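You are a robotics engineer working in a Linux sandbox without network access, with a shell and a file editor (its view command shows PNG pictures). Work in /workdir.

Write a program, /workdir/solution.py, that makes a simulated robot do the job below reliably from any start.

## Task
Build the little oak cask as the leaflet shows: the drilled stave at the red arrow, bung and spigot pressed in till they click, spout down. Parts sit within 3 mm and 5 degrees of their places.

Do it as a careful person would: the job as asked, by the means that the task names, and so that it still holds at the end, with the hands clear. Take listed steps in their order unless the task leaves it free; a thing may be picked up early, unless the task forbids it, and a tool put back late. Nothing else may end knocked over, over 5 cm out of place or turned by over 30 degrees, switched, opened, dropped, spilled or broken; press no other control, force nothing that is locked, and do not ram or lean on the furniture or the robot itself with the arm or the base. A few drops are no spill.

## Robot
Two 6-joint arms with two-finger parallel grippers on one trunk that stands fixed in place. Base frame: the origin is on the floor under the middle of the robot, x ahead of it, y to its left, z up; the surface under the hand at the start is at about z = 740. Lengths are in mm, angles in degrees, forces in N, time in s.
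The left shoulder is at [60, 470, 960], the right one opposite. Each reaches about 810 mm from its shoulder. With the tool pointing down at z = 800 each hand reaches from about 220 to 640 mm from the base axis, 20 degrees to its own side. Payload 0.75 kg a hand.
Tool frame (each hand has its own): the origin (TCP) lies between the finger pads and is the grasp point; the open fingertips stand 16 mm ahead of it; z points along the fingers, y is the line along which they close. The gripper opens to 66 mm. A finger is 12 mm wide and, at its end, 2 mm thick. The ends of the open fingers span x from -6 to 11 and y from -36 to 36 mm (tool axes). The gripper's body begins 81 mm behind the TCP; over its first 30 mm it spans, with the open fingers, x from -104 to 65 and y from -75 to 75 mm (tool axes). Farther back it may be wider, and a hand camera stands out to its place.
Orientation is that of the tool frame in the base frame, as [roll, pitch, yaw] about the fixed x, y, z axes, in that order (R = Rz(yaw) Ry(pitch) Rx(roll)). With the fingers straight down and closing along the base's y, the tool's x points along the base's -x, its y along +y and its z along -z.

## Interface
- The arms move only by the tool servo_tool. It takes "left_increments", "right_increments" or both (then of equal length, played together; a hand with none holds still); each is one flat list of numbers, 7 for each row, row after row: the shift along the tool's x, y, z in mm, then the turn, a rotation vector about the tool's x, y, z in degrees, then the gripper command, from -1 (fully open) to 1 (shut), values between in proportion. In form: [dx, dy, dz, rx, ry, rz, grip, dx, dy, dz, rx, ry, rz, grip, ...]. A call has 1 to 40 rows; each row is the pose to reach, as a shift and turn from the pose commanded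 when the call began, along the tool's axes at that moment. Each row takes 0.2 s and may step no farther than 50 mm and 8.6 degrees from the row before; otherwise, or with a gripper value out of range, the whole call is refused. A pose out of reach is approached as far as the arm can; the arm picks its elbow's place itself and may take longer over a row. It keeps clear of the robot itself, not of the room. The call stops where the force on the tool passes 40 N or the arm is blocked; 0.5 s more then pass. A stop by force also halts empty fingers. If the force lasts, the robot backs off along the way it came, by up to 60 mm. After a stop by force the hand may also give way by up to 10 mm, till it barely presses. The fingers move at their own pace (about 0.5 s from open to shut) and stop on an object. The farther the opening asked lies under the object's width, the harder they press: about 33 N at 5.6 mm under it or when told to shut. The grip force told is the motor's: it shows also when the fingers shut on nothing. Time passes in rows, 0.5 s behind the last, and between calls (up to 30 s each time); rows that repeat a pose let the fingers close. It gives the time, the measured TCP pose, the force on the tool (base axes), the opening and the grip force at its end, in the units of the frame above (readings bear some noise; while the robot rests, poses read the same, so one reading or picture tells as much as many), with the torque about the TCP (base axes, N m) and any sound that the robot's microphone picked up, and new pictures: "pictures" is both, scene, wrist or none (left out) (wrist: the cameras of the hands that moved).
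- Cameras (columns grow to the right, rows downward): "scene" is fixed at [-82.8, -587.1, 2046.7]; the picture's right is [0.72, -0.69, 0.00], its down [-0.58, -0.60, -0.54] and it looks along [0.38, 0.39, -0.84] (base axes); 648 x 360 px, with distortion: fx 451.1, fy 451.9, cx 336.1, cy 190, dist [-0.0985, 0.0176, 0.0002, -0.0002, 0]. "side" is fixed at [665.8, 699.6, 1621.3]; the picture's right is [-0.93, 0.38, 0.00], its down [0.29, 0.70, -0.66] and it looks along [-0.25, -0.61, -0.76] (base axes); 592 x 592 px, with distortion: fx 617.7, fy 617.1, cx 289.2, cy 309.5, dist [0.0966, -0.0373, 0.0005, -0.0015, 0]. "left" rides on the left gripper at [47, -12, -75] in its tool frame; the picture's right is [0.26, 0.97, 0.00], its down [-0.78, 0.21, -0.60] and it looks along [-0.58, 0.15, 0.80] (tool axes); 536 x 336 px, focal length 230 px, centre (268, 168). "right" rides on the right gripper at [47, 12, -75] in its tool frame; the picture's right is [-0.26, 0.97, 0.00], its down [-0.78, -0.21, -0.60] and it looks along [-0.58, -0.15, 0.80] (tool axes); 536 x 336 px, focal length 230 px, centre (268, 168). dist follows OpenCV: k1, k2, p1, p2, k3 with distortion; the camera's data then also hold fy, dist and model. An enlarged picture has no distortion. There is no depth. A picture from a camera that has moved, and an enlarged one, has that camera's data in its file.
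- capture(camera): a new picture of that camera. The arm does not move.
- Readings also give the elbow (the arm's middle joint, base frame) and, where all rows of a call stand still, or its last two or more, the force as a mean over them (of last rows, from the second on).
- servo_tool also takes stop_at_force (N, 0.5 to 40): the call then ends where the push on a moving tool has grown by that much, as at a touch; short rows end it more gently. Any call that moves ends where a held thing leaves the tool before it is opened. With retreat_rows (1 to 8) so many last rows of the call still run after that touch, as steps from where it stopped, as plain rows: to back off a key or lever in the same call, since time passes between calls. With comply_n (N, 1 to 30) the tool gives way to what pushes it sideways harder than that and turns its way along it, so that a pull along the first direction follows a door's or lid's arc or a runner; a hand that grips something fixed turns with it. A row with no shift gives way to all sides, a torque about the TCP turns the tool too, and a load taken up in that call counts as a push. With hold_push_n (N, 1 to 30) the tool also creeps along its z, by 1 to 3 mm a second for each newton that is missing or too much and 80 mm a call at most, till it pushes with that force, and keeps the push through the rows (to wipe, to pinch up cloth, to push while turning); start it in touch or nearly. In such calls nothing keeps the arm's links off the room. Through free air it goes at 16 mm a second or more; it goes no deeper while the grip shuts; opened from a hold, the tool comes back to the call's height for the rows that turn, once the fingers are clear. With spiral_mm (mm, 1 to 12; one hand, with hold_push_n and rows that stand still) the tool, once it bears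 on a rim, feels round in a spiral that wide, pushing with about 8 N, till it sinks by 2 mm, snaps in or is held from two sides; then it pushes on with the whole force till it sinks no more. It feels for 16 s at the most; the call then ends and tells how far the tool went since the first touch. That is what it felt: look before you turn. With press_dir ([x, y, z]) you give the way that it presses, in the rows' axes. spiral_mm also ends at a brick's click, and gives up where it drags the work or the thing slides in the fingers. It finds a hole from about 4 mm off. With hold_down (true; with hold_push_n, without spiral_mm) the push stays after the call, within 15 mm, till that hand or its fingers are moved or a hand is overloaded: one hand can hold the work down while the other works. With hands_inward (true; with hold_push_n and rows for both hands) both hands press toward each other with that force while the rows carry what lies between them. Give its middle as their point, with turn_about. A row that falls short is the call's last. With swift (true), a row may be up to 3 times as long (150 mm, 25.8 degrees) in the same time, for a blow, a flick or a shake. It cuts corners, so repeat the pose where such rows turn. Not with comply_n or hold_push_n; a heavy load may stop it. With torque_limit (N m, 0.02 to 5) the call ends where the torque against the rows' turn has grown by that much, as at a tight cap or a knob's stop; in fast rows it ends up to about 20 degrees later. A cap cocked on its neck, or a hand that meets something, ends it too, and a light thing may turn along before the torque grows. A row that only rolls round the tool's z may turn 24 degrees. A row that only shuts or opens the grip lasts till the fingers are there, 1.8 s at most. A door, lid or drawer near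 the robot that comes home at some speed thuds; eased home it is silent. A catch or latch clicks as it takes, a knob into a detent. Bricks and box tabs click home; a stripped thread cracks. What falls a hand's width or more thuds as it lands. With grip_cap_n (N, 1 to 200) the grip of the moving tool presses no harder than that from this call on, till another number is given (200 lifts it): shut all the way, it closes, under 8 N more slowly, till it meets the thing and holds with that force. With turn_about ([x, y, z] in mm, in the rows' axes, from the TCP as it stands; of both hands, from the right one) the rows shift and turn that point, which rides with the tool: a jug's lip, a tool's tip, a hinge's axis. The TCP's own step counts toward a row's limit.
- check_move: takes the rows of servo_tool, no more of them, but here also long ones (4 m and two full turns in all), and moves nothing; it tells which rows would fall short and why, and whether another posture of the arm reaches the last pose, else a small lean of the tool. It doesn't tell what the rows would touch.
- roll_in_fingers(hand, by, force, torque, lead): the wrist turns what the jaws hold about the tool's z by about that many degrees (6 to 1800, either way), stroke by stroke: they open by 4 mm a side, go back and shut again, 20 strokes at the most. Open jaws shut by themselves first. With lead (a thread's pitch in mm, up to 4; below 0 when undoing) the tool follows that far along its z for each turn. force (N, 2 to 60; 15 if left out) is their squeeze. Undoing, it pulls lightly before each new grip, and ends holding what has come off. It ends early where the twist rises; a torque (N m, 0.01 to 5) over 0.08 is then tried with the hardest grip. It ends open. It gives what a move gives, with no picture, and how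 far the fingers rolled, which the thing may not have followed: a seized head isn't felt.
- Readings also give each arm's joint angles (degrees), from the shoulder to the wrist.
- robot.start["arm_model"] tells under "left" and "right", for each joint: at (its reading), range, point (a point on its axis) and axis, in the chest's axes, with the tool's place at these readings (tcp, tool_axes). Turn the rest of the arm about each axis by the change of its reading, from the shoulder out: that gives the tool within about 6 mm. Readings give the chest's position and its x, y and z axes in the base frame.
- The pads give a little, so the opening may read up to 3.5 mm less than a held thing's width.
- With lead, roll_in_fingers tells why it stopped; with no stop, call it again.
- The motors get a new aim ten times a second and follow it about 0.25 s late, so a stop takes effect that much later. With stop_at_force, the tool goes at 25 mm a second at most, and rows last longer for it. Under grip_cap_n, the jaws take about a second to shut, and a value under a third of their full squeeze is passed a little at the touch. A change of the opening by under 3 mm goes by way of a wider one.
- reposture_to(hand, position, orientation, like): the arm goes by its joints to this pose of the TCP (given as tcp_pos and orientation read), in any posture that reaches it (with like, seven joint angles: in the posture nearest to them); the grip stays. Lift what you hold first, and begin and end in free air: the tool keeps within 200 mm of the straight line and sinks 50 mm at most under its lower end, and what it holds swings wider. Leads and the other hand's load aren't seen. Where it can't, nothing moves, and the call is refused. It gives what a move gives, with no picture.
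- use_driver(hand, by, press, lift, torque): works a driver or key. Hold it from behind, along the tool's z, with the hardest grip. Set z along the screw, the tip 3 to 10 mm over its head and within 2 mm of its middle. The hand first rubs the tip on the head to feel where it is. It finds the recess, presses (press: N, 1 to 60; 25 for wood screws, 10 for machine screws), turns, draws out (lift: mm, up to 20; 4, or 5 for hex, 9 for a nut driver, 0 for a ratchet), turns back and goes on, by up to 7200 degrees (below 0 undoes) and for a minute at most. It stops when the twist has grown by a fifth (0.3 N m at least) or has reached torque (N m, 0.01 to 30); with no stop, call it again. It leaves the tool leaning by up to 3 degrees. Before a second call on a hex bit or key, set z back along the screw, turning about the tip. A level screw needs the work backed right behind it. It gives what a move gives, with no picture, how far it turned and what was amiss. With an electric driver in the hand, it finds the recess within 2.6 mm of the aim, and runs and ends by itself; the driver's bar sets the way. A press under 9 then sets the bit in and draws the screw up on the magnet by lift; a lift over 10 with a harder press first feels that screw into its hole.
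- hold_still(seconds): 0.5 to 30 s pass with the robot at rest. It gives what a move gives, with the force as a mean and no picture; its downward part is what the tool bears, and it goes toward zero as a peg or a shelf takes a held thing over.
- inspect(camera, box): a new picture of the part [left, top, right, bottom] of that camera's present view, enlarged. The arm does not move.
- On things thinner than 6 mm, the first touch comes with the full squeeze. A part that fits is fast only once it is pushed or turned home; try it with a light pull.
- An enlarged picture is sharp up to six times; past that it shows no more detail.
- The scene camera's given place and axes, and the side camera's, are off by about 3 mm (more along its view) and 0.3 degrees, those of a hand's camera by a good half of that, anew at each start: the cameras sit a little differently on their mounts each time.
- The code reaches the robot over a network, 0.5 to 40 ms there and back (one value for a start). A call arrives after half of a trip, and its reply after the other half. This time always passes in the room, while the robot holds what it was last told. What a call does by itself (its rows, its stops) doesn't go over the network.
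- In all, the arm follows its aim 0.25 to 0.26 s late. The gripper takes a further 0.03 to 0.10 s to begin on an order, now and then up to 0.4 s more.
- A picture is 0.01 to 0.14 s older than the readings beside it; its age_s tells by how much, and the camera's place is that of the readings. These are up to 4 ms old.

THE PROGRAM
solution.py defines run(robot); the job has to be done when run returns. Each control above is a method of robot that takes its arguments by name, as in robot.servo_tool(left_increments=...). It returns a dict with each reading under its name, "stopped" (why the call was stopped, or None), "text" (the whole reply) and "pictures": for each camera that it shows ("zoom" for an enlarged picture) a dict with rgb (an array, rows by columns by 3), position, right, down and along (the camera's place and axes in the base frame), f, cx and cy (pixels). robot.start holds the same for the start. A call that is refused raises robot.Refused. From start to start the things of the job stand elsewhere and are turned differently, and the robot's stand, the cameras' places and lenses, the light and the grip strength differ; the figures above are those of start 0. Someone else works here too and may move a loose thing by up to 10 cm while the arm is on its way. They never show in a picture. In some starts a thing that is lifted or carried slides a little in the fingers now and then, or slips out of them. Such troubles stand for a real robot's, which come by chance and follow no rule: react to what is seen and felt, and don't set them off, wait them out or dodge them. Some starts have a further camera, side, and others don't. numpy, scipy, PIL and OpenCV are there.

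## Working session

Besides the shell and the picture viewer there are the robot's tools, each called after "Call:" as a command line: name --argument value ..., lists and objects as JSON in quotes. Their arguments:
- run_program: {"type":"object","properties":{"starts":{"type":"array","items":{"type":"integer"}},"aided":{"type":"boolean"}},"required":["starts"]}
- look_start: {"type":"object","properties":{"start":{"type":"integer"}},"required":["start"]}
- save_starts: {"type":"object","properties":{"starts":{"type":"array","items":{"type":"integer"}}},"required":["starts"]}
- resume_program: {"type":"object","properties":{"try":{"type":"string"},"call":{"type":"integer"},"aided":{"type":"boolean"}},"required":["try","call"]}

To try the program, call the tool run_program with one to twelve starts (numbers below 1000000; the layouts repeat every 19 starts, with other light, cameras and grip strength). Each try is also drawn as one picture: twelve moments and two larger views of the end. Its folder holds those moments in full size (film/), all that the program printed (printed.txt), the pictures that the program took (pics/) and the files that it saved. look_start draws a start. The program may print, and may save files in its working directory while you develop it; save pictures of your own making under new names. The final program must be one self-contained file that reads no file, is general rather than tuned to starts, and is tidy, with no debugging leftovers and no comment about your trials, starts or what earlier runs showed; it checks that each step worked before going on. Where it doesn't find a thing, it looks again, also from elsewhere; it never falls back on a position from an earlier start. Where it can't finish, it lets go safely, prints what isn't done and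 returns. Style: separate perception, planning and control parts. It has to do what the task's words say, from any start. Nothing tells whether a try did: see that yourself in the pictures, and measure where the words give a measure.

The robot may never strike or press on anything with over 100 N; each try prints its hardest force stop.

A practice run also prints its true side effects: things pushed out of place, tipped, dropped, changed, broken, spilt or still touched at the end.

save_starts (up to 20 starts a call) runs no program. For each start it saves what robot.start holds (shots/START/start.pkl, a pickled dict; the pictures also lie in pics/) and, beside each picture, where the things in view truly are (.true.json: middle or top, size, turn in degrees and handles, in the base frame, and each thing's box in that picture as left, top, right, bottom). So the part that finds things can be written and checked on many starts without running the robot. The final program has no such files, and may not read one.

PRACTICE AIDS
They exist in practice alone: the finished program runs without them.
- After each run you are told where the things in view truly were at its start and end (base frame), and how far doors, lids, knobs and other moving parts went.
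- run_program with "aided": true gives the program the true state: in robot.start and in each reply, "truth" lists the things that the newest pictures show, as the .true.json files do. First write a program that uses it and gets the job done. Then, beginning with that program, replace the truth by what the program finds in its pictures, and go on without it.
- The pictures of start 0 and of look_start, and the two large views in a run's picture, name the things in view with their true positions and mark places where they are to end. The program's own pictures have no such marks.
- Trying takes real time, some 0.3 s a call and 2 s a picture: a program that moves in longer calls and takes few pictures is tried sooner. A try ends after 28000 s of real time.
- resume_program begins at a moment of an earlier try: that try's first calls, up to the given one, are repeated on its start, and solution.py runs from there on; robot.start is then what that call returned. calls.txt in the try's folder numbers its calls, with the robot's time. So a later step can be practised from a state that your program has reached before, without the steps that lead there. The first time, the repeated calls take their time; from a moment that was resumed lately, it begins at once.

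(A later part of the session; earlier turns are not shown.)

```bash
cd /workdir && mkdir -p old/src15 && cp src/*.py old/src15/ && cat dev/x_drop.py && for s in 0 2 14; do echo "=== $s"; grep -E "READY|PRINT|take|add|shove|END" runs/027_start$s/log.txt | tail -25 | cut -c1-220; done
```

```text
def experiment(J):
    s=int(os.getcwd().split('start')[-1]);w=J.world
    J.prepare()
    if s%19==9:
        at=lambda xy:min(w.named('stave'),key=lambda t:norm(apply(inv(w.kit.pose),t.centre)[:2]-xy))
        a,b=at((186,203)),at((184,111))
        J.check_on(a);J.hands.take(a,min(J.grips.ways_to_take(a,[]),key=lambda g:g.cost));J.lay_down(a)
        cask=Body('cask',Shape(blocks=[lathe([(62,0),(56,150)])]),w.kit.pose);_r=Planner.room
        Planner.room=lambda self,*k:_r(self,*k)+[cask]
        def go():
            t=at((170,80));J.check_on(t,2)
            g=min(J.grips.ways_to_take(t,[]),key=lambda g:g.cost,default=None);log('STATE',_short(t),azimuth(w.on_kit(t.pose)[:3,2]),g and _short(g))
            if time.time()-_T0>CFG['limit']:raise _Stop
            if (not g or g.cost>3.3+.4*J.tally['shifts']) and J.shift(t,-2):return False
            if not g:raise Setback('no way')
            J.hands.take(t,g);log('READY');raise _Stop
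        J.persist(go);return
    seat=J.seats[14 if s%2 else 16];n=[0]
    def run(self,*a):
        tool=self.tool_at(seat.engage+20,1)
        if seat.name=='lid':tool=pose([-20,-190,-90])@tool
        else:tool=pose([-15,35*(-1)**(n[0]+s//2),0])@tool
        n[0]+=1;log('READY',n[0],_short(J.hands.grip_on(self.thing)))
        if n[0]==4:raise _Stop
        if seat.name=='lid' and n[0]==2:
            T=nudged(tool,np.c_[np.zeros((400,3)),np.random.default_rng(0).normal(size=(400,3))*70]);up=(T@inv(w.tool(self.hand))@self.thing.pose)[:,2,2]
            q=w.posture(self.hand,T);ok=(room_to_move(q)>6)&(J.planner.arm_clearance(self.hand,q,J.planner.room(),66)>15);tool=T[np.where(ok,up,9).argmin()];log('tilted',up[ok].min())
        self.mover.make_room(self.hand,tool);self.mover.go_to(self.hand,tool)
        self.mover.grip(self.hand,66);w.put(self.thing,self.thing.pose,doubt(5,5));J.tally['insertions']=0
        raise Lost(self.thing,'has slipped out')
    Insertion.run=run
    J.persist(J.advance,seat)
=== 0
  18   36.5     3  add lid@[  82. -179.  -24.]
  18   36.5     3  add bung@[-197.  165.  -25.]
  21   42.8     4  take spigot@[-147.   -0.  -10.] G(right,w15,o33,c0.0,f46,p[-22.   0.   6.],y[ 0. -1.  0.],z[ 0.26  0.   -0.97])
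  30   54.7     4  READY 1 G(right,w16,o66,c0.0,f-1,p[-23.  -1.   5.],y[-0.01 -1.   -0.08],z[ 0.27  0.07 -0.96])
  32   58.2     4  PRINT Setback: the spigot has slipped out.
  32   58.2     4   take_stock . . 5 .
  46   83.6    10    add spigot@[-105.   69.  -31.]
  52   96.9    13  shove spigot@[-105.   69.  -31.] T(left,p[-15.   2.  40.],s[ -7.  -0. -24.],z[0.02 1.   0.03])
  75  142.9    17  shove spigot@[-113.   62.  -31.] T(left,p[-27.   3.  37.],s[  6.   0. -25.],z[0.01 1.   0.02])
  97  183.3    21  shove spigot@[-127.   50.  -31.] T(left,p[  1.   5. -31.],s[-6.  0. 28.],z[0.18 0.98 0.03])
 119  215.4    25  shove spigot@[-118.   59.  -32.] T(left,p[-28.   2.  39.],s[  7.   1. -26.],z[-0.05  1.    0.07])
 141  256.8    29  shove spigot@[-126.   47.  -31.] T(left,p[11.  5. 17.],s[-27.   0. -11.],z[ 0.1   0.99 -0.13])
 164  306.2    33  shove spigot@[-140.   53.  -31.] T(left,p[-40.   5. -39.],s[14.  0. 23.],z[0.1  0.99 0.04])
 186  346.6    36  shove spigot@[-126.   57.  -31.] T(left,p[-19.   4.  42.],s[ -8.  -0. -24.],z[-0.01  1.    0.  ])
 208  389.7    40  shove spigot@[-131.   49.  -32.] T(left,p[12.  2. 21.],s[-24.  -0. -15.],z[ 0.14  0.99 -0.04])
 230  426.6    41  take spigot@[-145.   46.  -31.] G(right,w30,o48,c2.7,f105,p[-15.  -8.   7.],y[ 0. -0. -1.],z[0. 1. 0.])
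 240  447.1    42  READY 2 G(right,w31,o66,c0.0,f-1,p[-16.  -9.   7.],y[-0.02 -0.04 -1.  ],z[-0.02  1.   -0.04])
 243  459.7    42  PRINT Setback: the spigot has slipped out.
 243  459.7    42   take_stock . . 5 .
 257  498.7    46    add spigot@[-229.   37.  -41.]
 263  513.5    47  take spigot@[-229.   37.  -41.] G(right,w30,o48,c1.4,f105,p[-15.  -8.   7.],y[ 0. -0. -1.],z[0. 1. 0.])
 273  532.0    48  READY 3 G(right,w31,o66,c0.0,f-1,p[-13.  -7.   7.],y[ 0.   -0.07 -1.  ],z[ 0.    1.   -0.07])
 276  544.8    48  PRINT Setback: the spigot has slipped out.
 276  544.8    48   take_stock . . 5 .
 290  577.6    52  END 252 MB 661 s {'capture': (83, 84), 'reposture_to': (2, 5), 'servo_tool': (160, 485), 'inspect': (45, 34)} 2 2 {'OPENBLAS_NUM_THREADS': '1', 'OMP_NUM_THREADS': '1'}
=== 2
  21   37.7     4  take spigot@[-148.    1.  -12.] G(left,w15,o33,c0.3,f50,p[-21.   0.   6.],y[ 0. -1.  0.],z[ 0.  0. -1.])
  30   55.6     4  READY 1 G(left,w16,o66,c0.0,f-1,p[-23.   2.   4.],y[-0.   -1.   -0.03],z[ 0.01  0.03 -1.  ])
  32   59.2     4  PRINT Setback: the spigot has slipped out.
  32   59.2     4   take_stock . . 5 .
  46   88.7     9  take_stock . . 6
  61  125.8    11   add spigot@[-111.    8.  -32.]
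  73  141.0    13  PRINT Setback: the spigot isn't where it was.
  73  141.0    13   take_stock . . 5 .
  86  172.4    18    add spigot@[-102.   -2.  -31.]
  92  185.7    21  shove spigot@[-103.   -3.  -31.] T(left,p[-33.   4.  39.],s[ 27.  -2. -53.],z[ 0.15  0.99 -0.04])
 115  233.3    23  take spigot@[-125.  -43.  -31.] G(right,w30,o48,c1.5,f103,p[-15.  -8.   7.],y[0. 0. 1.],z[0. 1. 0.])
 124  247.4    23  READY 2 G(right,w30,o66,c0.0,f-1,p[-16.  -7.   8.],y[0.01 0.04 1.  ],z[-0.01  1.   -0.04])
 126  254.7    23  PRINT Setback: the spigot has slipped out.
 126  254.7    23   take_stock . . 5 .
 141  294.0    28    add spigot@[-193. -103.  -31.]
 147  305.8    31  shove spigot@[-192. -103.  -30.] T(right,p[-26.  -5. -44.],s[ 1.  0. 44.],z[ 0.08 -1.    0.04])
 169  347.0    35  shove spigot@[-173.  -90.  -31.] T(right,p[-10.  -3. -31.],s[ 0.  1. 28.],z[-0.03 -1.    0.05])
 192  383.6    39  shove spigot@[-167.  -86.  -31.] T(right,p[-51.  -2. -20.],s[22.  0. 18.],z[-0.01 -1.    0.02])
 214  416.0    42  shove spigot@[-160.  -69.  -31.] T(right,p[11. -2. 24.],s[-10.  -1. -24.],z[-0.01 -1.    0.08])
 236  454.9    46  shove spigot@[-168.  -76.  -31.] T(right,p[17. -2. 16.],s[-20.  -0. -19.],z[ 0.05 -0.98  0.17])
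 259  491.7    48  take spigot@[-171.  -89.  -31.] G(right,w30,o48,c3.2,f138,p[-11.   4.   7.],y[0. 0. 1.],z[-0.71 -0.71  0.  ])
 279  523.0    49  READY 3 G(left,w16,o66,c0.0,f-1,p[-26.   0.   4.],y[ 0.01 -1.   -0.  ],z[ 0.97  0.01 -0.25])
 282  536.4    49  PRINT Setback: the spigot has slipped out.
 282  536.4    49   take_stock . . 5 .
 296  567.6    53  END 240 MB 662 s {'capture': (85, 82), 'reposture_to': (2, 1), 'servo_tool': (158, 482), 'inspect': (51, 41)} 2 2 {'OPENBLAS_NUM_THREADS': '1', 'OMP_NUM_THREADS': '1'}
=== 14
  47   89.6     9  take_stock . . 6
  63  120.2    11  PRINT Setback: no spigot is to be seen.
  63  120.2    11  take_stock . . 6
  78  156.2    17  PRINT Setback: no spigot is to be seen.
  78  156.2    17  take_stock . . 6
  93  193.3    31  PRINT Setback: no spigot is to be seen.
  93  193.3    31  take_stock . . 6
 108  237.6    41  PRINT Setback: no spigot is to be seen.
 108  237.6    41  take_stock . . 6
 125  290.4    43  PRINT Setback: no spigot is to be seen.
 125  290.4    43  take_stock . . 6
 140  321.9    49  PRINT Setback: no spigot is to be seen.
 140  321.9    49  take_stock . . 6
 155  354.1    61  PRINT Setback: no spigot is to be seen.
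 155  354.1    61  take_stock . . 6
 170  396.8    72  PRINT Setback: no spigot is to be seen.
 170  396.8    72  take_stock . . 6
 185  446.6    74  PRINT Setback: no spigot is to be seen.
 185  446.6    74  take_stock . . 6
 200  483.1    80  PRINT Setback: no spigot is to be seen.
 200  483.1    80  take_stock . . 6
 215  517.4    92  PRINT Setback: no spigot is to be seen.
 215  517.4    92  take_stock . . 6
 230  565.3   102  PRINT Setback: no spigot is to be seen.
 230  565.3   102  END 238 MB 640 s {'capture': (69, 71), 'reposture_to': (2, 1), 'servo_tool': (112, 413), 'inspect': (47, 51)} 2 2 {'OPENBLAS_NUM_THREADS': '1', 'OMP_NUM_THREADS': '1'}
```

```bash
cd /workdir && wc -l src/*.py && cat src/k_job.py
```

```text
   301 src/a_geom.py
    75 src/b_arm.py
   138 src/c_kit.py
   222 src/d_vision.py
   217 src/e_world.py
   264 src/f_find.py
   183 src/g1_plan.py
   710 src/g2_grips.py
   263 src/h_control.py
   373 src/i_eyes.py
   371 src/j_skills.py
   260 src/k_job.py
  3377 total


# ======================================================================================
# The job, in the leaflet's order.
# ======================================================================================

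STAVE_ORDER = (TAP_SLOT, 0, 36, -36, 72, -72, 108, -108, 144, -144)
MOST_MOVES, MOST_SETBACKS = 40, 12
AWKWARD, AWKWARD_FOR_A_STAVE = 4.5, 3.3
# The spigot is pushed level, and the loose cask would slide away from much force.
BUNG_FORCES, SPIGOT_FORCES = (7, 12, 16, 20, 25, 31), (5, 6.2, 7.3, 8.3, 9.3)


def cask_seats(kit):
    """The seats in three stages: of the parts that stand in the base, of those that go on from above, of the spigot."""
    top = pose(BASE_TOP * Z)
    standing = [Seat("stick", kit, top @ pose(-15 * Z), -Z, 0 * Z, 15)]
    standing += [Seat("tap stave" if slot == TAP_SLOT else "stave", kit, top @ turn(slot * Z) @ pose(SLOT_RADIUS * X),
                      -Z, -TENON_LENGTH * Z, TENON_LENGTH, (0, 4, 7), (0, 5, 10), 14 * X * (k > 1))
                 for k, slot in enumerate(STAVE_ORDER)]
    later = []
    for name, (_, _, ledge) in zip(HOOPS, STAVE_STEPS):
        drop = STAVE_HEIGHT - ledge - 0.7
        later.append(Seat(name, kit, top @ pose((ledge + 0.7) * Z), -Z, 0 * Z, drop, tuple(drop - np.array([14, 11, 8, 6, 4.5])),
                          tuple(np.linspace(0, drop, round(drop / 7) + 1)), has_play=True))
    lid = Seat("lid", kit, top @ pose(STAVE_HEIGHT * Z), -Z, -8 * Z, 8, has_play=True)
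    bung = Seat("bung", kit, pose(23 * Z), -Z, -15 * Z, 15, perches=(0, 5, 10), on=lid, clicking=BUNG_FORCES)
    spigot = Seat("spigot", kit, standing[1].goal @ pose(TAP_HOLE) @ turn(180 * Z), X, 13 * X, 13,
                  perches=(0, 4, 8), clicking=SPIGOT_FORCES)
    return standing, [*later, lid, bung], [spigot]


class Job:
    def __init__(self, robot):
        self.robot, self.world = robot, World(robot.start)
        self.planner = Planner(self.world)
        self.grips = GripPlanner(self.planner)
        self.touches = TouchPlanner(self.grips)
        self.shifts = ShiftPlanner(self.touches)
        self.mover = Mover(robot, self.planner)
        self.eyes = Eyes(self.mover)
        self.scout, self.hands = Scout(self.eyes), Hands(self.eyes)
        self.stages = cask_seats(self.world.kit)
        self.seats = [seat for stage in self.stages for seat in stage]
        self.tally, self.shunned = Counter(), []

    def last_grips(self, thing, seat):
        """The grips that can seat a part; after setbacks their costs are stirred, so that others get their turn."""
        stir = 0.4 * min(self.tally["setbacks"], 5)
        return [replace(grip, cost=grip.cost + stir * self.planner.random.random())
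                for grip in self.grips.ways_to_seat(thing, seat)]

    def choose(self, loose, lasts):
        """The part to take next: the highest free one, unless it is awkward to grip or has given trouble."""
        rated = {}
        for pinned, thing in sorted(((self.grips.is_pinned(thing), thing) for thing in loose),
                                    key=lambda entry: (entry[0], -entry[1].centre[2])):
            costs = [grip.cost for grip in self.grips.ways_to_take(thing, lasts, self.shunned)]
            rated[thing] = min([*costs, 6]) + 6 * pinned + 3 * self.tally[thing]
            if rated[thing] < 1.3:
                break
        return min(rated, key=rated.get)

    def loose_parts(self, name):
        """The loose parts of a name; those that aren't known are looked for first."""
        def known():
            return [thing for thing in self.world.named(name) if not thing.seated]

        if name == "tap stave" and not known():
            self.scout.find_tap_stave()
        if not known():
            self.scout.seek(name)
        elif name == "stave" and self.scout.lacking(name) and len(known()) % 3 == 0:
            self.scout.take_stock(USUAL_ZONES[name], [name], 6)
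        if not known():
            raise Setback(f"no {name} is to be seen")
        return known()

    def fetch(self, seat):
        """Take up a part for a seat; one that is stuck in the seat comes first, and one that is home stays."""
        loose = self.loose_parts(seat.name)
        loose = [thing for thing in loose if norm(thing.centre - apply(seat.at(0), thing.shape.centre)) < 30] or loose
        if seat.is_home(loose[0].pose):
            seat.thing = loose[0]
            return
        lasts = self.last_grips(loose[0], seat)
        if not lasts:
            raise Setback(f"no hand can reach the place of the {seat.name}")
        thing = self.choose(loose, lasts)
        self.check_on(thing)
        firsts = (self.grips.ways_to_take(thing, lasts, self.shunned)
                  or self.grips.ways_to_take(thing, lasts, self.shunned, 20000))
        plan = self.grips.chain(thing, firsts, lasts)
        bearable = (AWKWARD_FOR_A_STAVE if "stave" in thing.name else AWKWARD) + 0.4 * self.tally["shifts"]
        excess = plan[1].cost - bearable if plan else np.inf
        if excess > 0 and self.shift(thing, 0.3 if excess < 1.2 else -1.5 - self.tally[thing]):
            return self.check_on(thing, 2)
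        if not plan:
            self.tally[thing] += 1
            raise Setback(f"the {thing.name} can be neither gripped nor pushed")
        self.shunned.append(thing.pose @ plan[1].pose)
        self.tally["passes"] = self.tally["planned as last"] = 0
        self.hands.take(thing, plan[1])

    def shift(self, thing, least_gain):
        """Drag or push a lying part to where it gives less trouble by so much. Returns whether there was a way."""
        shift = self.shifts.plan(thing, least_gain, 0.7 * self.tally["drags in a row"])
        if shift:
            self.tally["shifts"] += 1
            self.tally["drags in a row"] = shift.is_drag * (self.tally["drags in a row"] + 1)
            (self.hands.drag if shift.is_drag else self.hands.shove)(thing, shift.touch)
        return bool(shift)

    def check_on(self, thing, count=1):
        """Make sure of where a loose part lies; with a further view if it seems to have moved."""
        before = thing.pose
        self.world.loosen(thing, doubt(1.5, 1.5))
        studies = self.eyes.studies(thing, hand_near(thing.centre), spots_on(thing))
        views = first_finds(studies, 1)
        if views and (count > 1 or self.tally["setbacks"] or lie_apart(before, thing.pose, 5, 6)):
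            count = 2
            views += first_finds(studies, 1)
        if len(views) < count:
            raise Lost(thing)
        self.eyes.check_ends(thing, views)
        if norm(thing.centre - apply(before, thing.shape.centre)) > 5 and not self.grips.is_borne(thing):
            raise Lost(thing)

    def deliver(self, thing, seat):
        """Seat a held part, or else pass it to a better grip, or else lay it down."""
        grip, passes = self.hands.grip_on(thing), self.tally["passes"]
        slacks = SLACKS[1:] if passes > 1 or self.tally["planned as last"] else SLACKS[1:2]
        placing = next(filter(None, (self.grips.placings(grip.hand, thing, [grip], seat, slack)[0] for slack in slacks)), None)
        if placing and self.tally["insertions"] < 3:
            self.tally["insertions"] += 1
            if Insertion(self.hands, thing, seat, placing).run(self.tally["misfits"] > 0):
                return
            self.tally.update(("misfits", "setbacks"))
        self.tally["insertions"] = 0
        lasts = self.last_grips(thing, seat)
        plan = self.grips.chain(thing, [grip], lasts) if passes < 5 else None
        if plan:
            self.tally["passes"] += 1
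            self.tally["planned as last"] = any((last.hand, last.family) == (plan[2].hand, plan[2].family) for last in lasts)
            return self.hands.pass_on(thing, *plan[2:])
        self.lay_down(thing)

    def lay_down(self, thing):
        tool = self.touches.resting_place(thing)
        if tool is None:
            raise Setback(f"no place to lay the {thing.name} down")
        self.hands.lay_down(thing, tool)

    def settle(self, seat):
        """Check a part that has been let go. If it isn't home, press on it; if that doesn't help, take it anew."""
        thing, presses = seat.thing, self.tally["presses"]
        if seat.has_clicked:
            self.world.put(thing, seat.at(0), doubt(1, 1))
            return self.world.count_as_seated(thing)
        self.eyes.examine(seat)
        if seat.is_off_centre(thing.pose) and self.tally["centrings"] < 3:
            self.tally["centrings"] += 1
            grips = self.grips.ways_to_take(thing, [])
            if grips:
                return self.hands.centre(seat, min(grips, key=lambda grip: grip.cost))
        lacks_click = seat.clicking and presses < 3
        if seat.is_home(thing.pose, min(0.3 * presses, 0.9)) and not lacks_click:
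            if "stave" in thing.name:
                self.world.put(thing, seat.at(0), doubt(0.2, 0.2))
            return self.world.count_as_seated(thing)
        short = seat.miss(thing.pose)[0]
        if thing.name not in HOOPS and (presses % 4 == 3 or (short < 1 and not lacks_click)):
            seat.thing = None
        self.tally["presses"] += 1
        if seat.thing:
            points = pressing_points(thing, seat)
            shifts = np.tile(np.clip(short, 0, 8) * seat.inward, (len(points), 1))
            touch = self.touches.touch(thing, points, seat.inward, shifts)
            if not touch:
                raise Setback(f"no hand can press on the {thing.name}")
            has_clicked = self.hands.press(thing, touch, seat.clicking or SEATING_FORCES[:presses + 1])
            seat.has_clicked = has_clicked and bool(seat.clicking)

    def advance(self, seat):
        """Bring a seat's part one move nearer to it. Returns whether the seat is filled."""
        held = [thing for thing in self.world.things if thing.holder]
        self.planner.unseen_height = 50 if any(map(self.scout.lacking, KINDS)) else 12
        if held:
            self.deliver(held[0], seat)
        elif seat.thing in self.world.things:
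            self.settle(seat)
        else:
            self.fetch(seat)
        return seat.is_filled

    def recover(self, thing):
        """Find a part again that was lost sight of."""
        if thing.holder:
            self.world.loosen(thing, AFTER_A_CARRY)
            self.tally["doubts"] += 1
            if self.tally["doubts"] % 3 and self.eyes.find_in_hand(thing):
                return
            self.lay_down(thing)
        for seat in self.seats:
            if seat.thing is thing:
                seat.thing = None
        self.scout.seek_around(thing)

    def persist(self, move, *arguments):
        """Repeat a move, through setbacks, till it reports success. Returns whether it did."""
        self.tally, self.shunned, lost = Counter(), [], None
        for _ in range(MOST_MOVES):
            try:
                if lost:
                    thing, lost = lost, None
                    self.recover(thing)
                if move(*arguments):
                    return True
            except (Setback, self.robot.Refused) as setback:
                print(f"Setback: {setback}.")
                lost = getattr(setback, "thing", None)
                self.tally["setbacks"] += 1
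                if self.tally["setbacks"] > MOST_SETBACKS:
                    break
        return False

    def review(self, stage):
        """Look over the parts of a stage that can come loose, but for the stick, which the staves hide."""
        seats = [seat for seat in stage if seat.name != "stick" and not seat.clicking]
        for seat in self.eyes.review(seats) if seats else ():
            self.world.count_as_seated(seat.thing, False)
        return True

    def prepare(self):
        return self.persist(self.scout.get_bearings) and self.persist(self.scout.survey)

    def assemble(self):
        """Fill the seats in their order; after each stage, look it over and mend what has come loose."""
        def fill(stage):
            return all(seat.is_filled or self.persist(self.advance, seat) for seat in stage)

        return all(fill(stage) and self.persist(self.review, stage) and fill(stage) for stage in self.stages)

    def withdraw(self):
        """Lay down what is held, and bring both arms clear."""
        for thing in [thing for thing in self.world.things if thing.holder]:
            self.lay_down(thing)
        for hand in HANDS:
            self.mover.park(hand)
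        return True


def run(robot):
    job = Job(robot)
    if job.prepare():
        job.assemble()
    job.persist(job.withdraw)
    undone = [seat.name + (" not clicked home" if seat.is_filled else " not in place")
              for seat in job.seats if not seat.is_filled or (seat.clicking and not seat.has_clicked)]
    print("Not done: " + ", ".join(undone) + "." if undone else "The cask is built.")
```

```bash
cd /workdir && ls runs/027_start14 | head -30; ls runs/027_start14/pics | head -50; sed -n 1,200p runs/027_start14/log.txt | cut -c1-200 | sed -n 20,90p
```

```text
calls.txt
ck0018.pkl
ck0031.pkl
ck0047.pkl
ck0063.pkl
ck0078.pkl
ck0093.pkl
ck0108.pkl
ck0125.pkl
ck0140.pkl
ck0155.pkl
ck0170.pkl
ck0185.pkl
ck0200.pkl
ck0215.pkl
film
film.png
log.txt
moves.txt
paths.txt
pics
printed.txt
solution.py
start.pkl
v001.pkl
v002.pkl
v003.pkl
v004.pkl
v005.pkl
v006.pkl
000_left.json
000_left.png
000_right.json
000_right.png
000_scene.json
000_scene.png
000_side.json
000_side.png
001_left.json
001_left.png
004_right.json
004_right.png
008_zoom.json
008_zoom.png
009_zoom.json
009_zoom.png
011_left.json
011_left.png
014_left.json
014_left.png
019_right.json
019_right.png
021_right.json
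021_right.png
026_right.json
026_right.png
027_zoom.json
027_zoom.png
029_right.json
029_right.png
032_right.json
032_right.png
039_right.json
039_right.png
044_right.json
044_right.png
047_right.json
047_right.png
052_right.json
052_right.png
054_right.json
054_right.png
057_right.json
057_right.png
059_zoom.json
059_zoom.png
060_zoom.json
060_zoom.png
064_zoom.json
064_zoom.png
  18   36.2     3  add stave@[105. 216. -34.]
  18   36.2     3  add stave@[-30. 167. -33.]
  18   36.2     3  add stave@[ 34. 136.  46.]
  18   36.2     3  add stave@[-128.  453.  -34.]
  18   36.2     3  add stave@[-42. 290. -17.]
  18   36.2     3  add stave@[-71. 245.  48.]
  18   36.2     3  add iron hoop@[  72. -388.  -29.]
  18   36.2     3  add steel hoop@[-177. -119.  -32.]
  18   36.2     3  add brass hoop@[-144. -351.  -32.]
  18   36.2     3  add lid@[  -1. -162.  -23.]
  18   36.2     3  add bung@[-194.  150.  -26.]
  18   36.2     3  == CK spigot S(180) seated 0
  18   36.2     3  check_on spigot@[-148.   -0.  -11.]
  20   42.0     4   v9 right f230 | kit 105/0.65/105 d2.4,0.5 | spigo 27/0.60/27 d0.7,0.9
  21   42.0     4  take spigot@[-147.   -1.  -10.] G(right,w15,o33,c0.0,f42,p[-23.   0.   5.],y[ 0. -1.  0.],z[ 0.5   0.   -0.87])
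  21   42.0     4   v10 right f548 | kit 70/0.66/70 d1.0,0.1 | spigo 52/0.69/52 d2.2,0.7
  23   45.6     4   v11 right f230 | kit 99/0.66/99 d1.0,0.3 | spigo 30/0.59/32 d1.1,2.0
  25   47.6     4   v12 right f230 | kit 43/0.62/43 d1.0,0.2 | spigo 32/0.59/33 d0.4,1.0
  28   53.2     4   grip right 0.0 -> 14.9 F [-3.4, -4.7, 1.7]
  30   57.1     4   find_in_hand spigot@[-151.   -7.   28.]
  31   57.1     4    find_swung right . spigot@[-151.   -7.   28.]
  31   57.1     5  v13 right f230 | kit 60/0.62/60 d0.9,0.3 | spigo NO 24/0.56/0 | spigo 23/0.56/1 d0.5,2.0
  31   57.1     5  == CK spigot S(180) seated 0
  31   57.1     5  insertion spigot@[-149.   -4.   24.] S(180) P(c0.2,s0,o28) G(right,w16,o66,c0.0,f-1,p[-23.  -3.  10.],y[ 0.01 -1.   -0.03],z[ 0.41  0.03 -0.91])
  31   57.1     5  READY 1 G(right,w16,o66,c0.0,f-1,p[-23.  -3.  10.],y[ 0.01 -1.   -0.03],z[ 0.41  0.03 -0.91])
  33   60.6     5  grip right 66 -> 65.8 F [4.6, 8.6, -0.9]
  33   60.6     5  PRINT Setback: the spigot has slipped out.
  33   60.6     5  recover spigot@[-122.  -35.   48.]
  33   60.6     5   forget spigot@[-122.  -35.   48.]
  33   60.6     5   take_stock . . 5 .
  35   62.6     5    v14 right f230 | kit 327/0.72/327 d1.4,0.1
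  37   66.8     5    v15 right f230 | kit 258/0.71/258 d4.6,0.5
  40   79.8     5    v16 right f230 | kit 146/0.58/146 d2.5,0.3
  42   82.6     5    v17 right f230 | kit 294/0.72/294 d2.2,0.4
  44   85.5     5    v18 right f230 | kit 221/0.65/221 d2.6,0.2
  46   89.6     5    v19 scene f1541 | kit 322/0.79/322 d1.1,0.2
  47   89.6     9  v20 side f3015 | kit 432/0.73/432 d1.2,0.1
  47   89.6     9  == CK spigot S(180) seated 0
  47   89.6     9  take_stock . . 6
  50   99.1    10   v21 right f649 | kit 85/0.67/85 d2.8,0.3
  52  102.0    10   v22 right f712 | kit 85/0.53/85 d3.5,0.4
  54  105.4    10   v23 right f508 | kit 116/0.75/116 d1.5,0.2
  56  109.0    10   v24 right f480 | kit 119/0.66/119 d2.5,0.3
  58  113.2    10   v25 right f672 | kit 96/0.62/96 d0.9,0.2
  60  116.0    10   v26 right f613 | kit 61/0.58/61 d0.9,0.2
  62  120.2    10   v27 scene f2257 | kit 124/0.66/124 d0.2,0.0
  63  120.2    11  PRINT Setback: no spigot is to be seen.
  63  120.2    11  v28 side f4873 | kit 102/0.55/102 d0.1,0.1
  63  120.2    11  == CK spigot S(180) seated 0
  63  120.2    11  take_stock . . 6
  65  125.1    12   v29 right f230 | kit 256/0.67/256 d1.5,0.2
  67  131.5    12   v30 right f230 | kit 157/0.58/157 d0.8,0.1
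  69  138.2    12   v31 right f230 | kit 263/0.69/263 d1.9,0.2
  71  144.3    12   v32 right f230 | kit 180/0.65/180 d0.5,0.1
  73  147.6    12   v33 right f230 | kit 251/0.65/251 d1.5,0.3
  75  150.2    12   v34 right f230 | kit 246/0.68/246 d0.6,0.2
  77  156.2    12   v35 scene f1406 | kit 368/0.78/368 d0.2,0.0
  78  156.2    17  PRINT Setback: no spigot is to be seen.
  78  156.2    17  v36 side f2176 | kit 624/0.74/624 d0.4,0.0
  78  156.2    17  == CK spigot S(180) seated 0
  78  156.2    17  take_stock . . 6
  80  164.0    17   v37 left f230 | kit 147/0.67/77 d21.8,1.5
  82  168.1    18   v38 left f230 | kit 229/0.71/229 d3.9,0.3
  84  173.5    18   v39 left f230 | kit 161/0.66/161 d2.2,0.3
  86  179.5    18   v40 left f230 | kit 274/0.67/274 d1.5,0.1
  88  185.9    18   v41 left f230 | kit 76/0.55/76 d2.2,0.2
  90  188.5    18   v42 left f230 | kit 53/0.61/53 d1.2,0.2
  92  193.3    18   v43 scene f519 | kit 167/0.67/167 d0.1,0.0
  93  193.3    18   forget bung@[-194.  150.  -27.]
  93  193.3    31  PRINT Setback: no spigot is to be seen.
  93  193.3    31  v44 side f1349 | kit 341/0.72/341 d0.1,0.0
```

```bash
cd /workdir && cat src/i_eyes.py
```

```text
# ======================================================================================
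# Looking: choosing pictures, and keeping the world up to date with them.
# ======================================================================================

# Zones of the table, as their corners in the kit's frame.
LEFT_ZONE, RIGHT_ZONE = np.array([[-235, 70], [235, 530]]), np.array([[-215, -440], [150, -80]])
HOLDER_ZONE, MIDDLE_ZONE = np.array([[-240, 110], [-100, 250]]), np.array([[-240, -140], [190, 140]])
REST_ZONE = np.array([[-200, -55], [-95, 55]])
WIDE_ZONES = (MIDDLE_ZONE, np.array([[-240, 0], [280, 600]]), np.array([[-240, -560], [280, 0]]))
USUAL_ZONES = {"stave": LEFT_ZONE, "tap stave": LEFT_ZONE, "stick": HOLDER_ZONE, "bung": HOLDER_ZONE,
               "spigot": REST_ZONE, "lid": RIGHT_ZONE, **dict.fromkeys(HOOPS, RIGHT_ZONE)}
HOMES = {"stick": pose(STICK_HOLDER), "bung": pose([-160, 187.1, -17.8]), "spigot": pose(SPIGOT_REST)}
LEAST_SCORES = {"stick": 20, "bung": 12, "spigot": 15, "lid": 40, **dict.fromkeys(HOOPS, 40)}
# The least score, share and lead of a fit that is believed.
AS_EXPECTED, CLEARLY, BEYOND_DOUBT = (2.0, 0.45, 0.0), (8.0, 0.45, 1.5), (12.0, 0.5, 2.0)
PLAIN_SCORE = 22
IN_A_NEW_GRIP = doubt([2.5, 1.2, 2.5], 4.5)
# How far from a part, and how steeply from above, a hand's camera looks at it.
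CLOSE_UP = (170, 280), (10, 85)


def within(zone, point):
    return ((point[:2] > zone[0]) & (point[:2] < zone[1])).all()


def spots_on(thing, centre=None, reach=60, most=24):
    """Some edge points of a thing: all over it, or near a point."""
    points = apply(thing.pose, thing.shape.points)
    if centre is not None:
        away = norm(points - centre)
        points = points[away < max(reach, away.min() + 15)]
    return points[::len(points) // most + 1]


def ways_to_hang(thing, tool, opening):
    """Poses that a held part can slip into: swung about the line between the pads; a stave, also flat against them."""
    pads, closing = pose(apply(tool, PAD)), tool[:3, 1]
    starts = [thing.pose]
    if "stave" in thing.name:
        across = thing.pose[:3, int(opening > 22)]
        flats = [pads @ turn(angle(side, closing) * unit(np.cross(side, closing))) @ inv(pads) @ thing.pose
                 for side in (across, -across) if angle(side, closing) < 110]
        flats = [pose(closing * ((pads - flat)[:3, 3] @ closing)) @ flat for flat in flats]
        starts = flats + starts * int(10 < angle(across, closing) < 170)
    return [pads @ turn(swing * closing) @ inv(pads) @ start for start in starts for swing in range(-110, 111, 10)]


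def hand_near(point):
    return "left" if point[1] > 0 else "right"


def first_finds(studies, count):
    """The first so many views that showed a thing, allowing for two that didn't."""
    return list(itertools.islice(filter(None, itertools.islice(studies, count + 2)), count))


class Eyes:
    def __init__(self, mover):
        self.mover, self.planner, self.world = mover, mover.planner, mover.world
        self.fixed = [name for name in FIXED_CAMERAS if name in self.world.mounts]

    def look(self, camera, things=(), around=None, **search):
        """Take a picture and measure the kit and these things. Returns the view and all that was found."""
        view = self.mover.picture(camera, around)
        found = [self.world.kit] if self.world.measure(camera, view, self.world.kit, enough=(30, 0.52)) else []
        return view, found + [thing for thing in things if self.world.measure(camera, view, thing, **search)]

    def look_closely(self, camera, things, spots, **search):
        """The same with an enlarged picture of the spots; no picture is taken if the camera can't show them."""
        outlook = self.mover.outlook(camera)
        shown = spots[outlook.shows(spots, self.world.things)]
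        if len(shown) < 3 or (camera in HANDS and norm(shown - outlook.eye).min() > 400):
            return None, []
        return self.look(camera, things, np.vstack([shown, ball(shown.mean(0), 55)]), **search)

    def find_near(self, camera, view, thing, leeway):
        """Seek a thing in a view that should show it well, farther from its supposed place than its doubt allows."""
        if view.shows(spots_on(thing, most=60), self.world.things).mean() < 0.2:
            return None
        self.world.loosen(thing, leeway)
        fit = self.world.measure(camera, view, thing, BEYOND_DOUBT, samples=5000)
        if not fit:
            self.world.loosen(thing, -leeway)
        return fit or (thing.holder and self.find_swung(camera, view, thing))

    def find_swung(self, camera, view, thing):
        """Seek a held part wherever it can have slipped to between the pads."""
        world, tool, fits = self.world, self.world.tool(thing.holder), []
        others = [other for other in world.things if other is not thing]
        for at in ways_to_hang(thing, tool, world.opening[thing.holder]):
            spread = hinged(doubt(4, 4), apply(at, thing.shape.centre) - apply(tool, PAD))
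            fits.append(locate([view], Body("", thing.shape, at), spread, others, 2, 500))
        best = max(fits, key=lambda fit: fit.score)
        if best.score < PLAIN_SCORE or best.share < 0.52:
            return None
        world.put(thing, best.pose, IN_A_NEW_GRIP, thing.holder)
        return world.measure(camera, view, thing, AS_EXPECTED) or best

    def glance(self, hand, thing, sure, **search):
        """Measure a held part from where a hand is; unless it shows plainly, allow that it has swung."""
        view = self.look(hand)[0]
        fit = self.world.measure(hand, view, thing, sure, **search)
        is_plain = fit and (fit.score > PLAIN_SCORE or "stave" not in thing.name)
        return fit if is_plain else self.find_swung(hand, view, thing) or fit

    def _move_to_see(self, hand, spots, known, distances, elevations, avoid):
        world, planner = self.world, self.planner
        opening = world.opening[hand] if world.held_by(hand) else FULL_OPENING
        for attempt in range(4):
            if attempt == 2:
                self.mover.make_way(hand)
            scenery = [thing for thing in world.things if thing.holder != hand] + world.arm(OTHER[hand])
            found = planner.viewpoint(hand, spots, known, scenery, planner.surroundings(hand) + list(avoid),
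                                      distances, elevations, opening)
            route = planner.route(hand, found[0], opening) if found and found[1] > 0 else None
            if route is not None:
                self.mover.travel(hand, route, None if world.held_by(hand) else opening)
                return True
        return False

    def tour(self, hand, spots, distances, elevations, avoid=(), known=0.1):
        """Bring a hand's camera to one viewpoint after another, each adding most to what is known of the spots.

        The more is known of them at first, the less a view of a few new spots counts against a view of many.
        """
        known = np.tile(known * np.eye(3), (len(spots), 1, 1))
        while self._move_to_see(hand, spots, known, distances, elevations, avoid):
            outlook = self.mover.outlook(hand)
            known += bearing_information(outlook.eye, spots) * outlook.shows(spots, self.world.things)[:, None, None]
            yield

    def studies(self, thing, hand, spots, hosts=(), avoid=(), may_have_moved=True):
        """Measure a thing from ever new viewpoints; yields each view in the kit's frame, or None if it isn't found."""
        leeway = doubt(4, 5)
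        for _ in self.tour(hand, spots, *CLOSE_UP, avoid, 0.7):
            whole, found = self.look(hand, [thing], sure=CLEARLY)
            if thing not in found and may_have_moved and self.find_near(hand, whole, thing, leeway):
                found.append(thing)
            close, also = self.look_closely(hand, [*hosts, thing], spots, sure=AS_EXPECTED if thing in found else CLEARLY)
            if thing in found + also:
                yield (close or whole).seen_from(self.world.kit.pose)
            else:
                leeway = doubt(8, 12)
                yield None

    def watch(self, thing, seat, spots, hosts=()):
        """Measure a held part in one camera after another, till its tip's place is well known.

        Returns whether any camera found it.
        """
        seen = False
        for camera in (OTHER[thing.holder], *reversed(self.fixed), thing.holder):
            seen |= thing in self.look_closely(camera, [*hosts, thing], spots)[1]
            if seen and self.world.doubt_between(thing, seat.tip, seat.host) < 0.4:
                break
        return seen

    def find_in_hand(self, thing):
        """Measure how a part sits in the hand; if need be, hold it up in the middle. Returns whether it was found."""
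        hand = thing.holder

        def is_found():
            return bool(self.glance(hand, thing, CLEARLY, samples=5000)
                        or first_finds(self.studies(thing, OTHER[hand], spots_on(thing)), 1))

        is_at_the_cask = norm(self.world.on_kit(thing.pose)[:2, 3]) < 85
        if not is_at_the_cask and is_found():
            return True
        self.mover.park(OTHER[hand])
        self.mover.go(hand, SHOWING[hand])
        return is_found()

    def others_on_kit(self, thing):
        back = inv(self.world.kit.pose)
        return [other.moved(back) for other in self.world.things if other is not thing]

    def check_ends(self, thing, views):
        """Turn a part over or end for end if the views, in the kit's frame, show it so. Returns whether they do."""
        world, shape, others, fits = self.world, thing.shape, self.others_on_kit(thing), []
        if shape not in LOOK_ALIKES or not views:
            return False
        for at in world.on_kit(thing.pose) @ LOOK_ALIKES[shape]:
            fit = locate(views, Body("", shape, at), doubt(3, 3), others, 2, 400)
            fits.append(replace(fit, score=fit.score + shade_score(views, Body("", shape, fit.pose), others)))
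        best = max(fits, key=lambda fit: fit.score)
        if best.score < 1.05 * fits[0].score + 4:
            return False
        world.put(thing, world.kit.pose @ best.pose, doubt(2, 2), thing.holder)
        return True

    def _views_at_hand(self, spots, cameras):
        looks = [self.look_closely(camera, (), spots) for camera in cameras]
        return [view.seen_from(self.world.kit.pose) for view, found in looks if found]

    def _views_around(self, spots, count):
        return [view for hand in HANDS for _ in itertools.islice(self.tour(hand, spots, (200, 300), (10, 70)), count)
                for view in self._views_at_hand(spots, [hand])]

    def _fit_in_seat(self, seat, views):
        """The best pose, in the kit's frame, for a part that is in its seat or caught on its way there."""
        others, shape = self.others_on_kit(seat.thing), seat.thing.shape
        lever = self.world.on_kit(seat.at(0))[:3, :3] @ (shape.centre - seat.tip)
        spread = doubt([1.5, 1.5, 3], [3, 3, 1]) if seat.has_play else hinged(doubt(1.8, 3), lever)
        fits = []
        for height in seat.perches:
            fits.append(locate(views, Body("", shape, self.world.on_kit(seat.at(height))), spread, others, 2, 600))
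            if fits[0].share > 0.6 and fits[0].score > 45:
                break
        return max(fits, key=lambda fit: fit.score)

    def examine(self, seat):
        """Measure the part that has been let go at a seat; with more views unless it is plainly home."""
        thing, world = seat.thing, self.world
        spots = np.vstack([spots_on(Body("", thing.shape, seat.at(height))) for height in (0, seat.perches[-1])])
        views = self._views_at_hand(spots, (*HANDS, *self.fixed))
        fit = self._fit_in_seat(seat, views)
        if len(views) < 2 or fit.share < 0.5 or not seat.is_home(world.kit.pose @ fit.pose):
            fit = self._fit_in_seat(seat, views + self._views_around(spots, 1))
        if fit.share < 0.35:
            raise Lost(thing)
        world.put(thing, world.kit.pose @ fit.pose, fit.spread + doubt(0.3, 0.3))

    def review(self, seats):
        """Those of the filled seats whose parts now seem to be out of place."""
        spots = np.vstack([spots_on(seat.thing, most=8) for seat in seats])
        views = self._views_around(spots, 2) + self._views_at_hand(spots, self.fixed)

        def is_amiss(seat):
            fit = self._fit_in_seat(seat, views)
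            at = self.world.kit.pose @ fit.pose
            return fit.in_sight > 40 and (fit.share < 0.35 or not seat.is_home(at, 0.8) or seat.is_off_centre(at))

        return list(filter(is_amiss, seats))


class Scout:
    """Finds the kit and the parts whose places aren't known."""

    def __init__(self, eyes):
        self.eyes, self.mover, self.planner, self.world = eyes, eyes.mover, eyes.planner, eyes.world
        self.searches = Counter()

    def get_bearings(self):
        """Find the kit and the leaflet, and learn how each arm differs from its readings."""
        world, mover = self.world, self.mover
        for hand in HANDS:
            world.measure_fingers(hand, mover.picture(hand))
            mover.regain_aim(hand)
            mover.follow(hand, REST[hand])
        table = apply(IN_FRONT, box(-240, 330, -450, 450, TABLE_LEVEL, 10))
        views = [(camera, mover.picture(camera, table)) for camera in self.eyes.fixed]
        if not [1 for camera, view in views if world.measure(camera, view, world.kit, samples=8000)]:
            raise Setback("the kit isn't to be seen")
        if not world.named("leaflet"):
            leaflet = world.add("leaflet", LEAFLET, world.kit.pose @ pose([190, 0, TABLE_LEVEL]),
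                                doubt([20, 35, 2], [0.3, 1.5, 9]))
            world.measure(*views[0], leaflet)
        base = spots_on(world.kit, world.kit.pose[:3, 3], 120)
        for hand in HANDS:
            found = 0
            for _ in itertools.islice(self.eyes.tour(hand, base, (270, 360), (45, 85)), 5):
                view = mover.picture(hand)
                world.measure_fingers(hand, view)
                found += bool(world.measure(hand, view, world.kit, (30, 0.4, 5), samples=5000))
                if found == 2:
                    break
            mover.park(hand)
        return True

    def _gather_views(self, zone, count):
        """Views of a zone from several sides, in the kit's frame."""
        world, eyes = self.world, self.eyes
        hand = hand_near(apply(world.kit.pose, np.r_[zone.mean(0), 0]))
        self.mover.park(OTHER[hand])
        spots = np.stack(np.meshgrid(*np.linspace(*zone, 9).T), -1).reshape(-1, 2)
        spots = apply(world.kit.pose, np.c_[spots, floor_heights(spots) + 30])
        around, views = spots if np.ptp(zone, axis=0).max() < 200 else None, []
        for _ in itertools.islice(eyes.tour(hand, spots, (240, 380), (50, 88)), count + 2):
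            view, found = eyes.look(hand, around=around)
            views += [view.seen_from(world.kit.pose)] if found else []
            if len(views) == count:
                break
        self.mover.park(hand)
        return views + [eyes.look(camera, around=spots)[0].seen_from(world.kit.pose) for camera in eyes.fixed]

    def lacking(self, name):
        """How many parts of this name are nowhere in the world; the tap stave counts as a stave."""
        if "stave" in name:
            return 10 - len(self.world.named("stave") + self.world.named("tap stave"))
        return 1 - len(self.world.named(name))

    def _check_known(self, zone, views):
        """Correct or forget the loose parts in a zone. Returns all that is known, in the kit's frame."""
        world = self.world
        bodies = {thing: thing.moved(inv(world.kit.pose)) for thing in world.things}
        for thing, body in list(bodies.items()):
            if thing.name in KINDS and not thing.seated and within(zone, body.centre):
                fit = refine(views, body, doubt(2, 2), [other for other in bodies.values() if other is not body])
                if fit.share >= 0.42:
                    body.pose = fit.pose
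                    world.put(thing, world.kit.pose @ fit.pose, fit.spread + doubt(1, 1))
                elif fit.in_sight > 20:
                    world.forget(thing)
                    del bodies[thing]
        return bodies.values()

    def take_stock(self, zone, names, count, last_places=()):
        """Look over a zone: check the loose parts known there, and seek the lacking ones of these names."""
        world, views = self.world, self._gather_views(zone, count)
        search = Search(views, self._check_known(zone, views))

        def add(name, fit):
            thing = world.add(name, KINDS[name].shape, world.kit.pose @ fit.pose, fit.spread + doubt(1, 1))
            if name == "stave":
                thing.drilled = drilled_score(views, fit.pose, search.known)
            else:
                search.explain(Body(name, thing.shape, fit.pose))

        def near_last_places(shape):
            return [locate(views, Body("", shape, at), doubt(10, 10), search.known, samples=6000).pose for at in last_places]

        for name in [name for name in HOMES if name in names and self.lacking(name)]:
            fit = search.fit(KINDS[name].shape, HOMES[name])
            if fit.score > LEAST_SCORES[name] and fit.share > 0.5:
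                add(name, fit)
        if any("stave" in name for name in names) and self.lacking("stave"):
            for fit in search.staves(self.lacking("stave"), near_last_places(STAVE)):
                add("stave", fit)
        for name in [name for name in names if name in LEAST_SCORES and self.lacking(name)]:
            shape = KINDS[name].shape
            nearby = near_last_places(shape) + ([HOMES[name]] if name in HOMES else [])
            fits = [search.fit(shape, at) for at in (*nearby, *search.resting(shape, KINDS[name].rests, zone))]
            if name in HOOPS:
                fits = [fit for fit in fits if hoop_metal(views, Body(name, shape, fit.pose), search.known) == name]
            best = max(fits, key=lambda fit: fit.score, default=None)
            if best and best.score > LEAST_SCORES[name]:
                add(name, best)

    def survey(self):
        """The first look over the whole table."""
        self.take_stock(RIGHT_ZONE, ["lid", *HOOPS], 4)
        self.take_stock(LEFT_ZONE, ["stick", "stave"], 8)
        self.planner.unseen_height = 12
        self.take_stock(HOLDER_ZONE, ["stick", "bung"], 3)
        self.take_stock(REST_ZONE, ["spigot"], 2)
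        return True

    def seek(self, name):
        """Look for a part where it usually is; when asked again, in one wider zone after another."""
        zones = (USUAL_ZONES[name], *WIDE_ZONES)
        self.searches[name] += 1
        self.take_stock(zones[(self.searches[name] - 1) % len(zones)], [name], 6)

    def seek_around(self, thing):
        """Give up what was known of a part, and look for it around its last place."""
        at = self.world.on_kit(thing.pose)
        self.world.forget(thing)
        zone = np.clip(apply(at, thing.shape.centre)[:2] + [[-150], [150]], *WORK_SPACE[:, :2])
        self.take_stock(zone, [thing.name], 5, [at])

    def find_tap_stave(self):
        """Look closely at the staves, the likeliest first, till one shows the tap hole."""
        eyes = self.eyes
        for thing in sorted(self.world.named("stave"), key=lambda thing: -thing.drilled):
            views = first_finds(eyes.studies(thing, hand_near(thing.centre), spots_on(thing, apply(thing.pose, TAP_HOLE))), 2)
            eyes.check_ends(thing, views)
            thing.drilled = drilled_score(views, self.world.on_kit(thing.pose), [thing.moved(inv(self.world.kit.pose)),
                                                                                 *eyes.others_on_kit(thing)])
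            if thing.drilled > 5:
                thing.name, thing.shape = "tap stave", TAP_STAVE
                return
```

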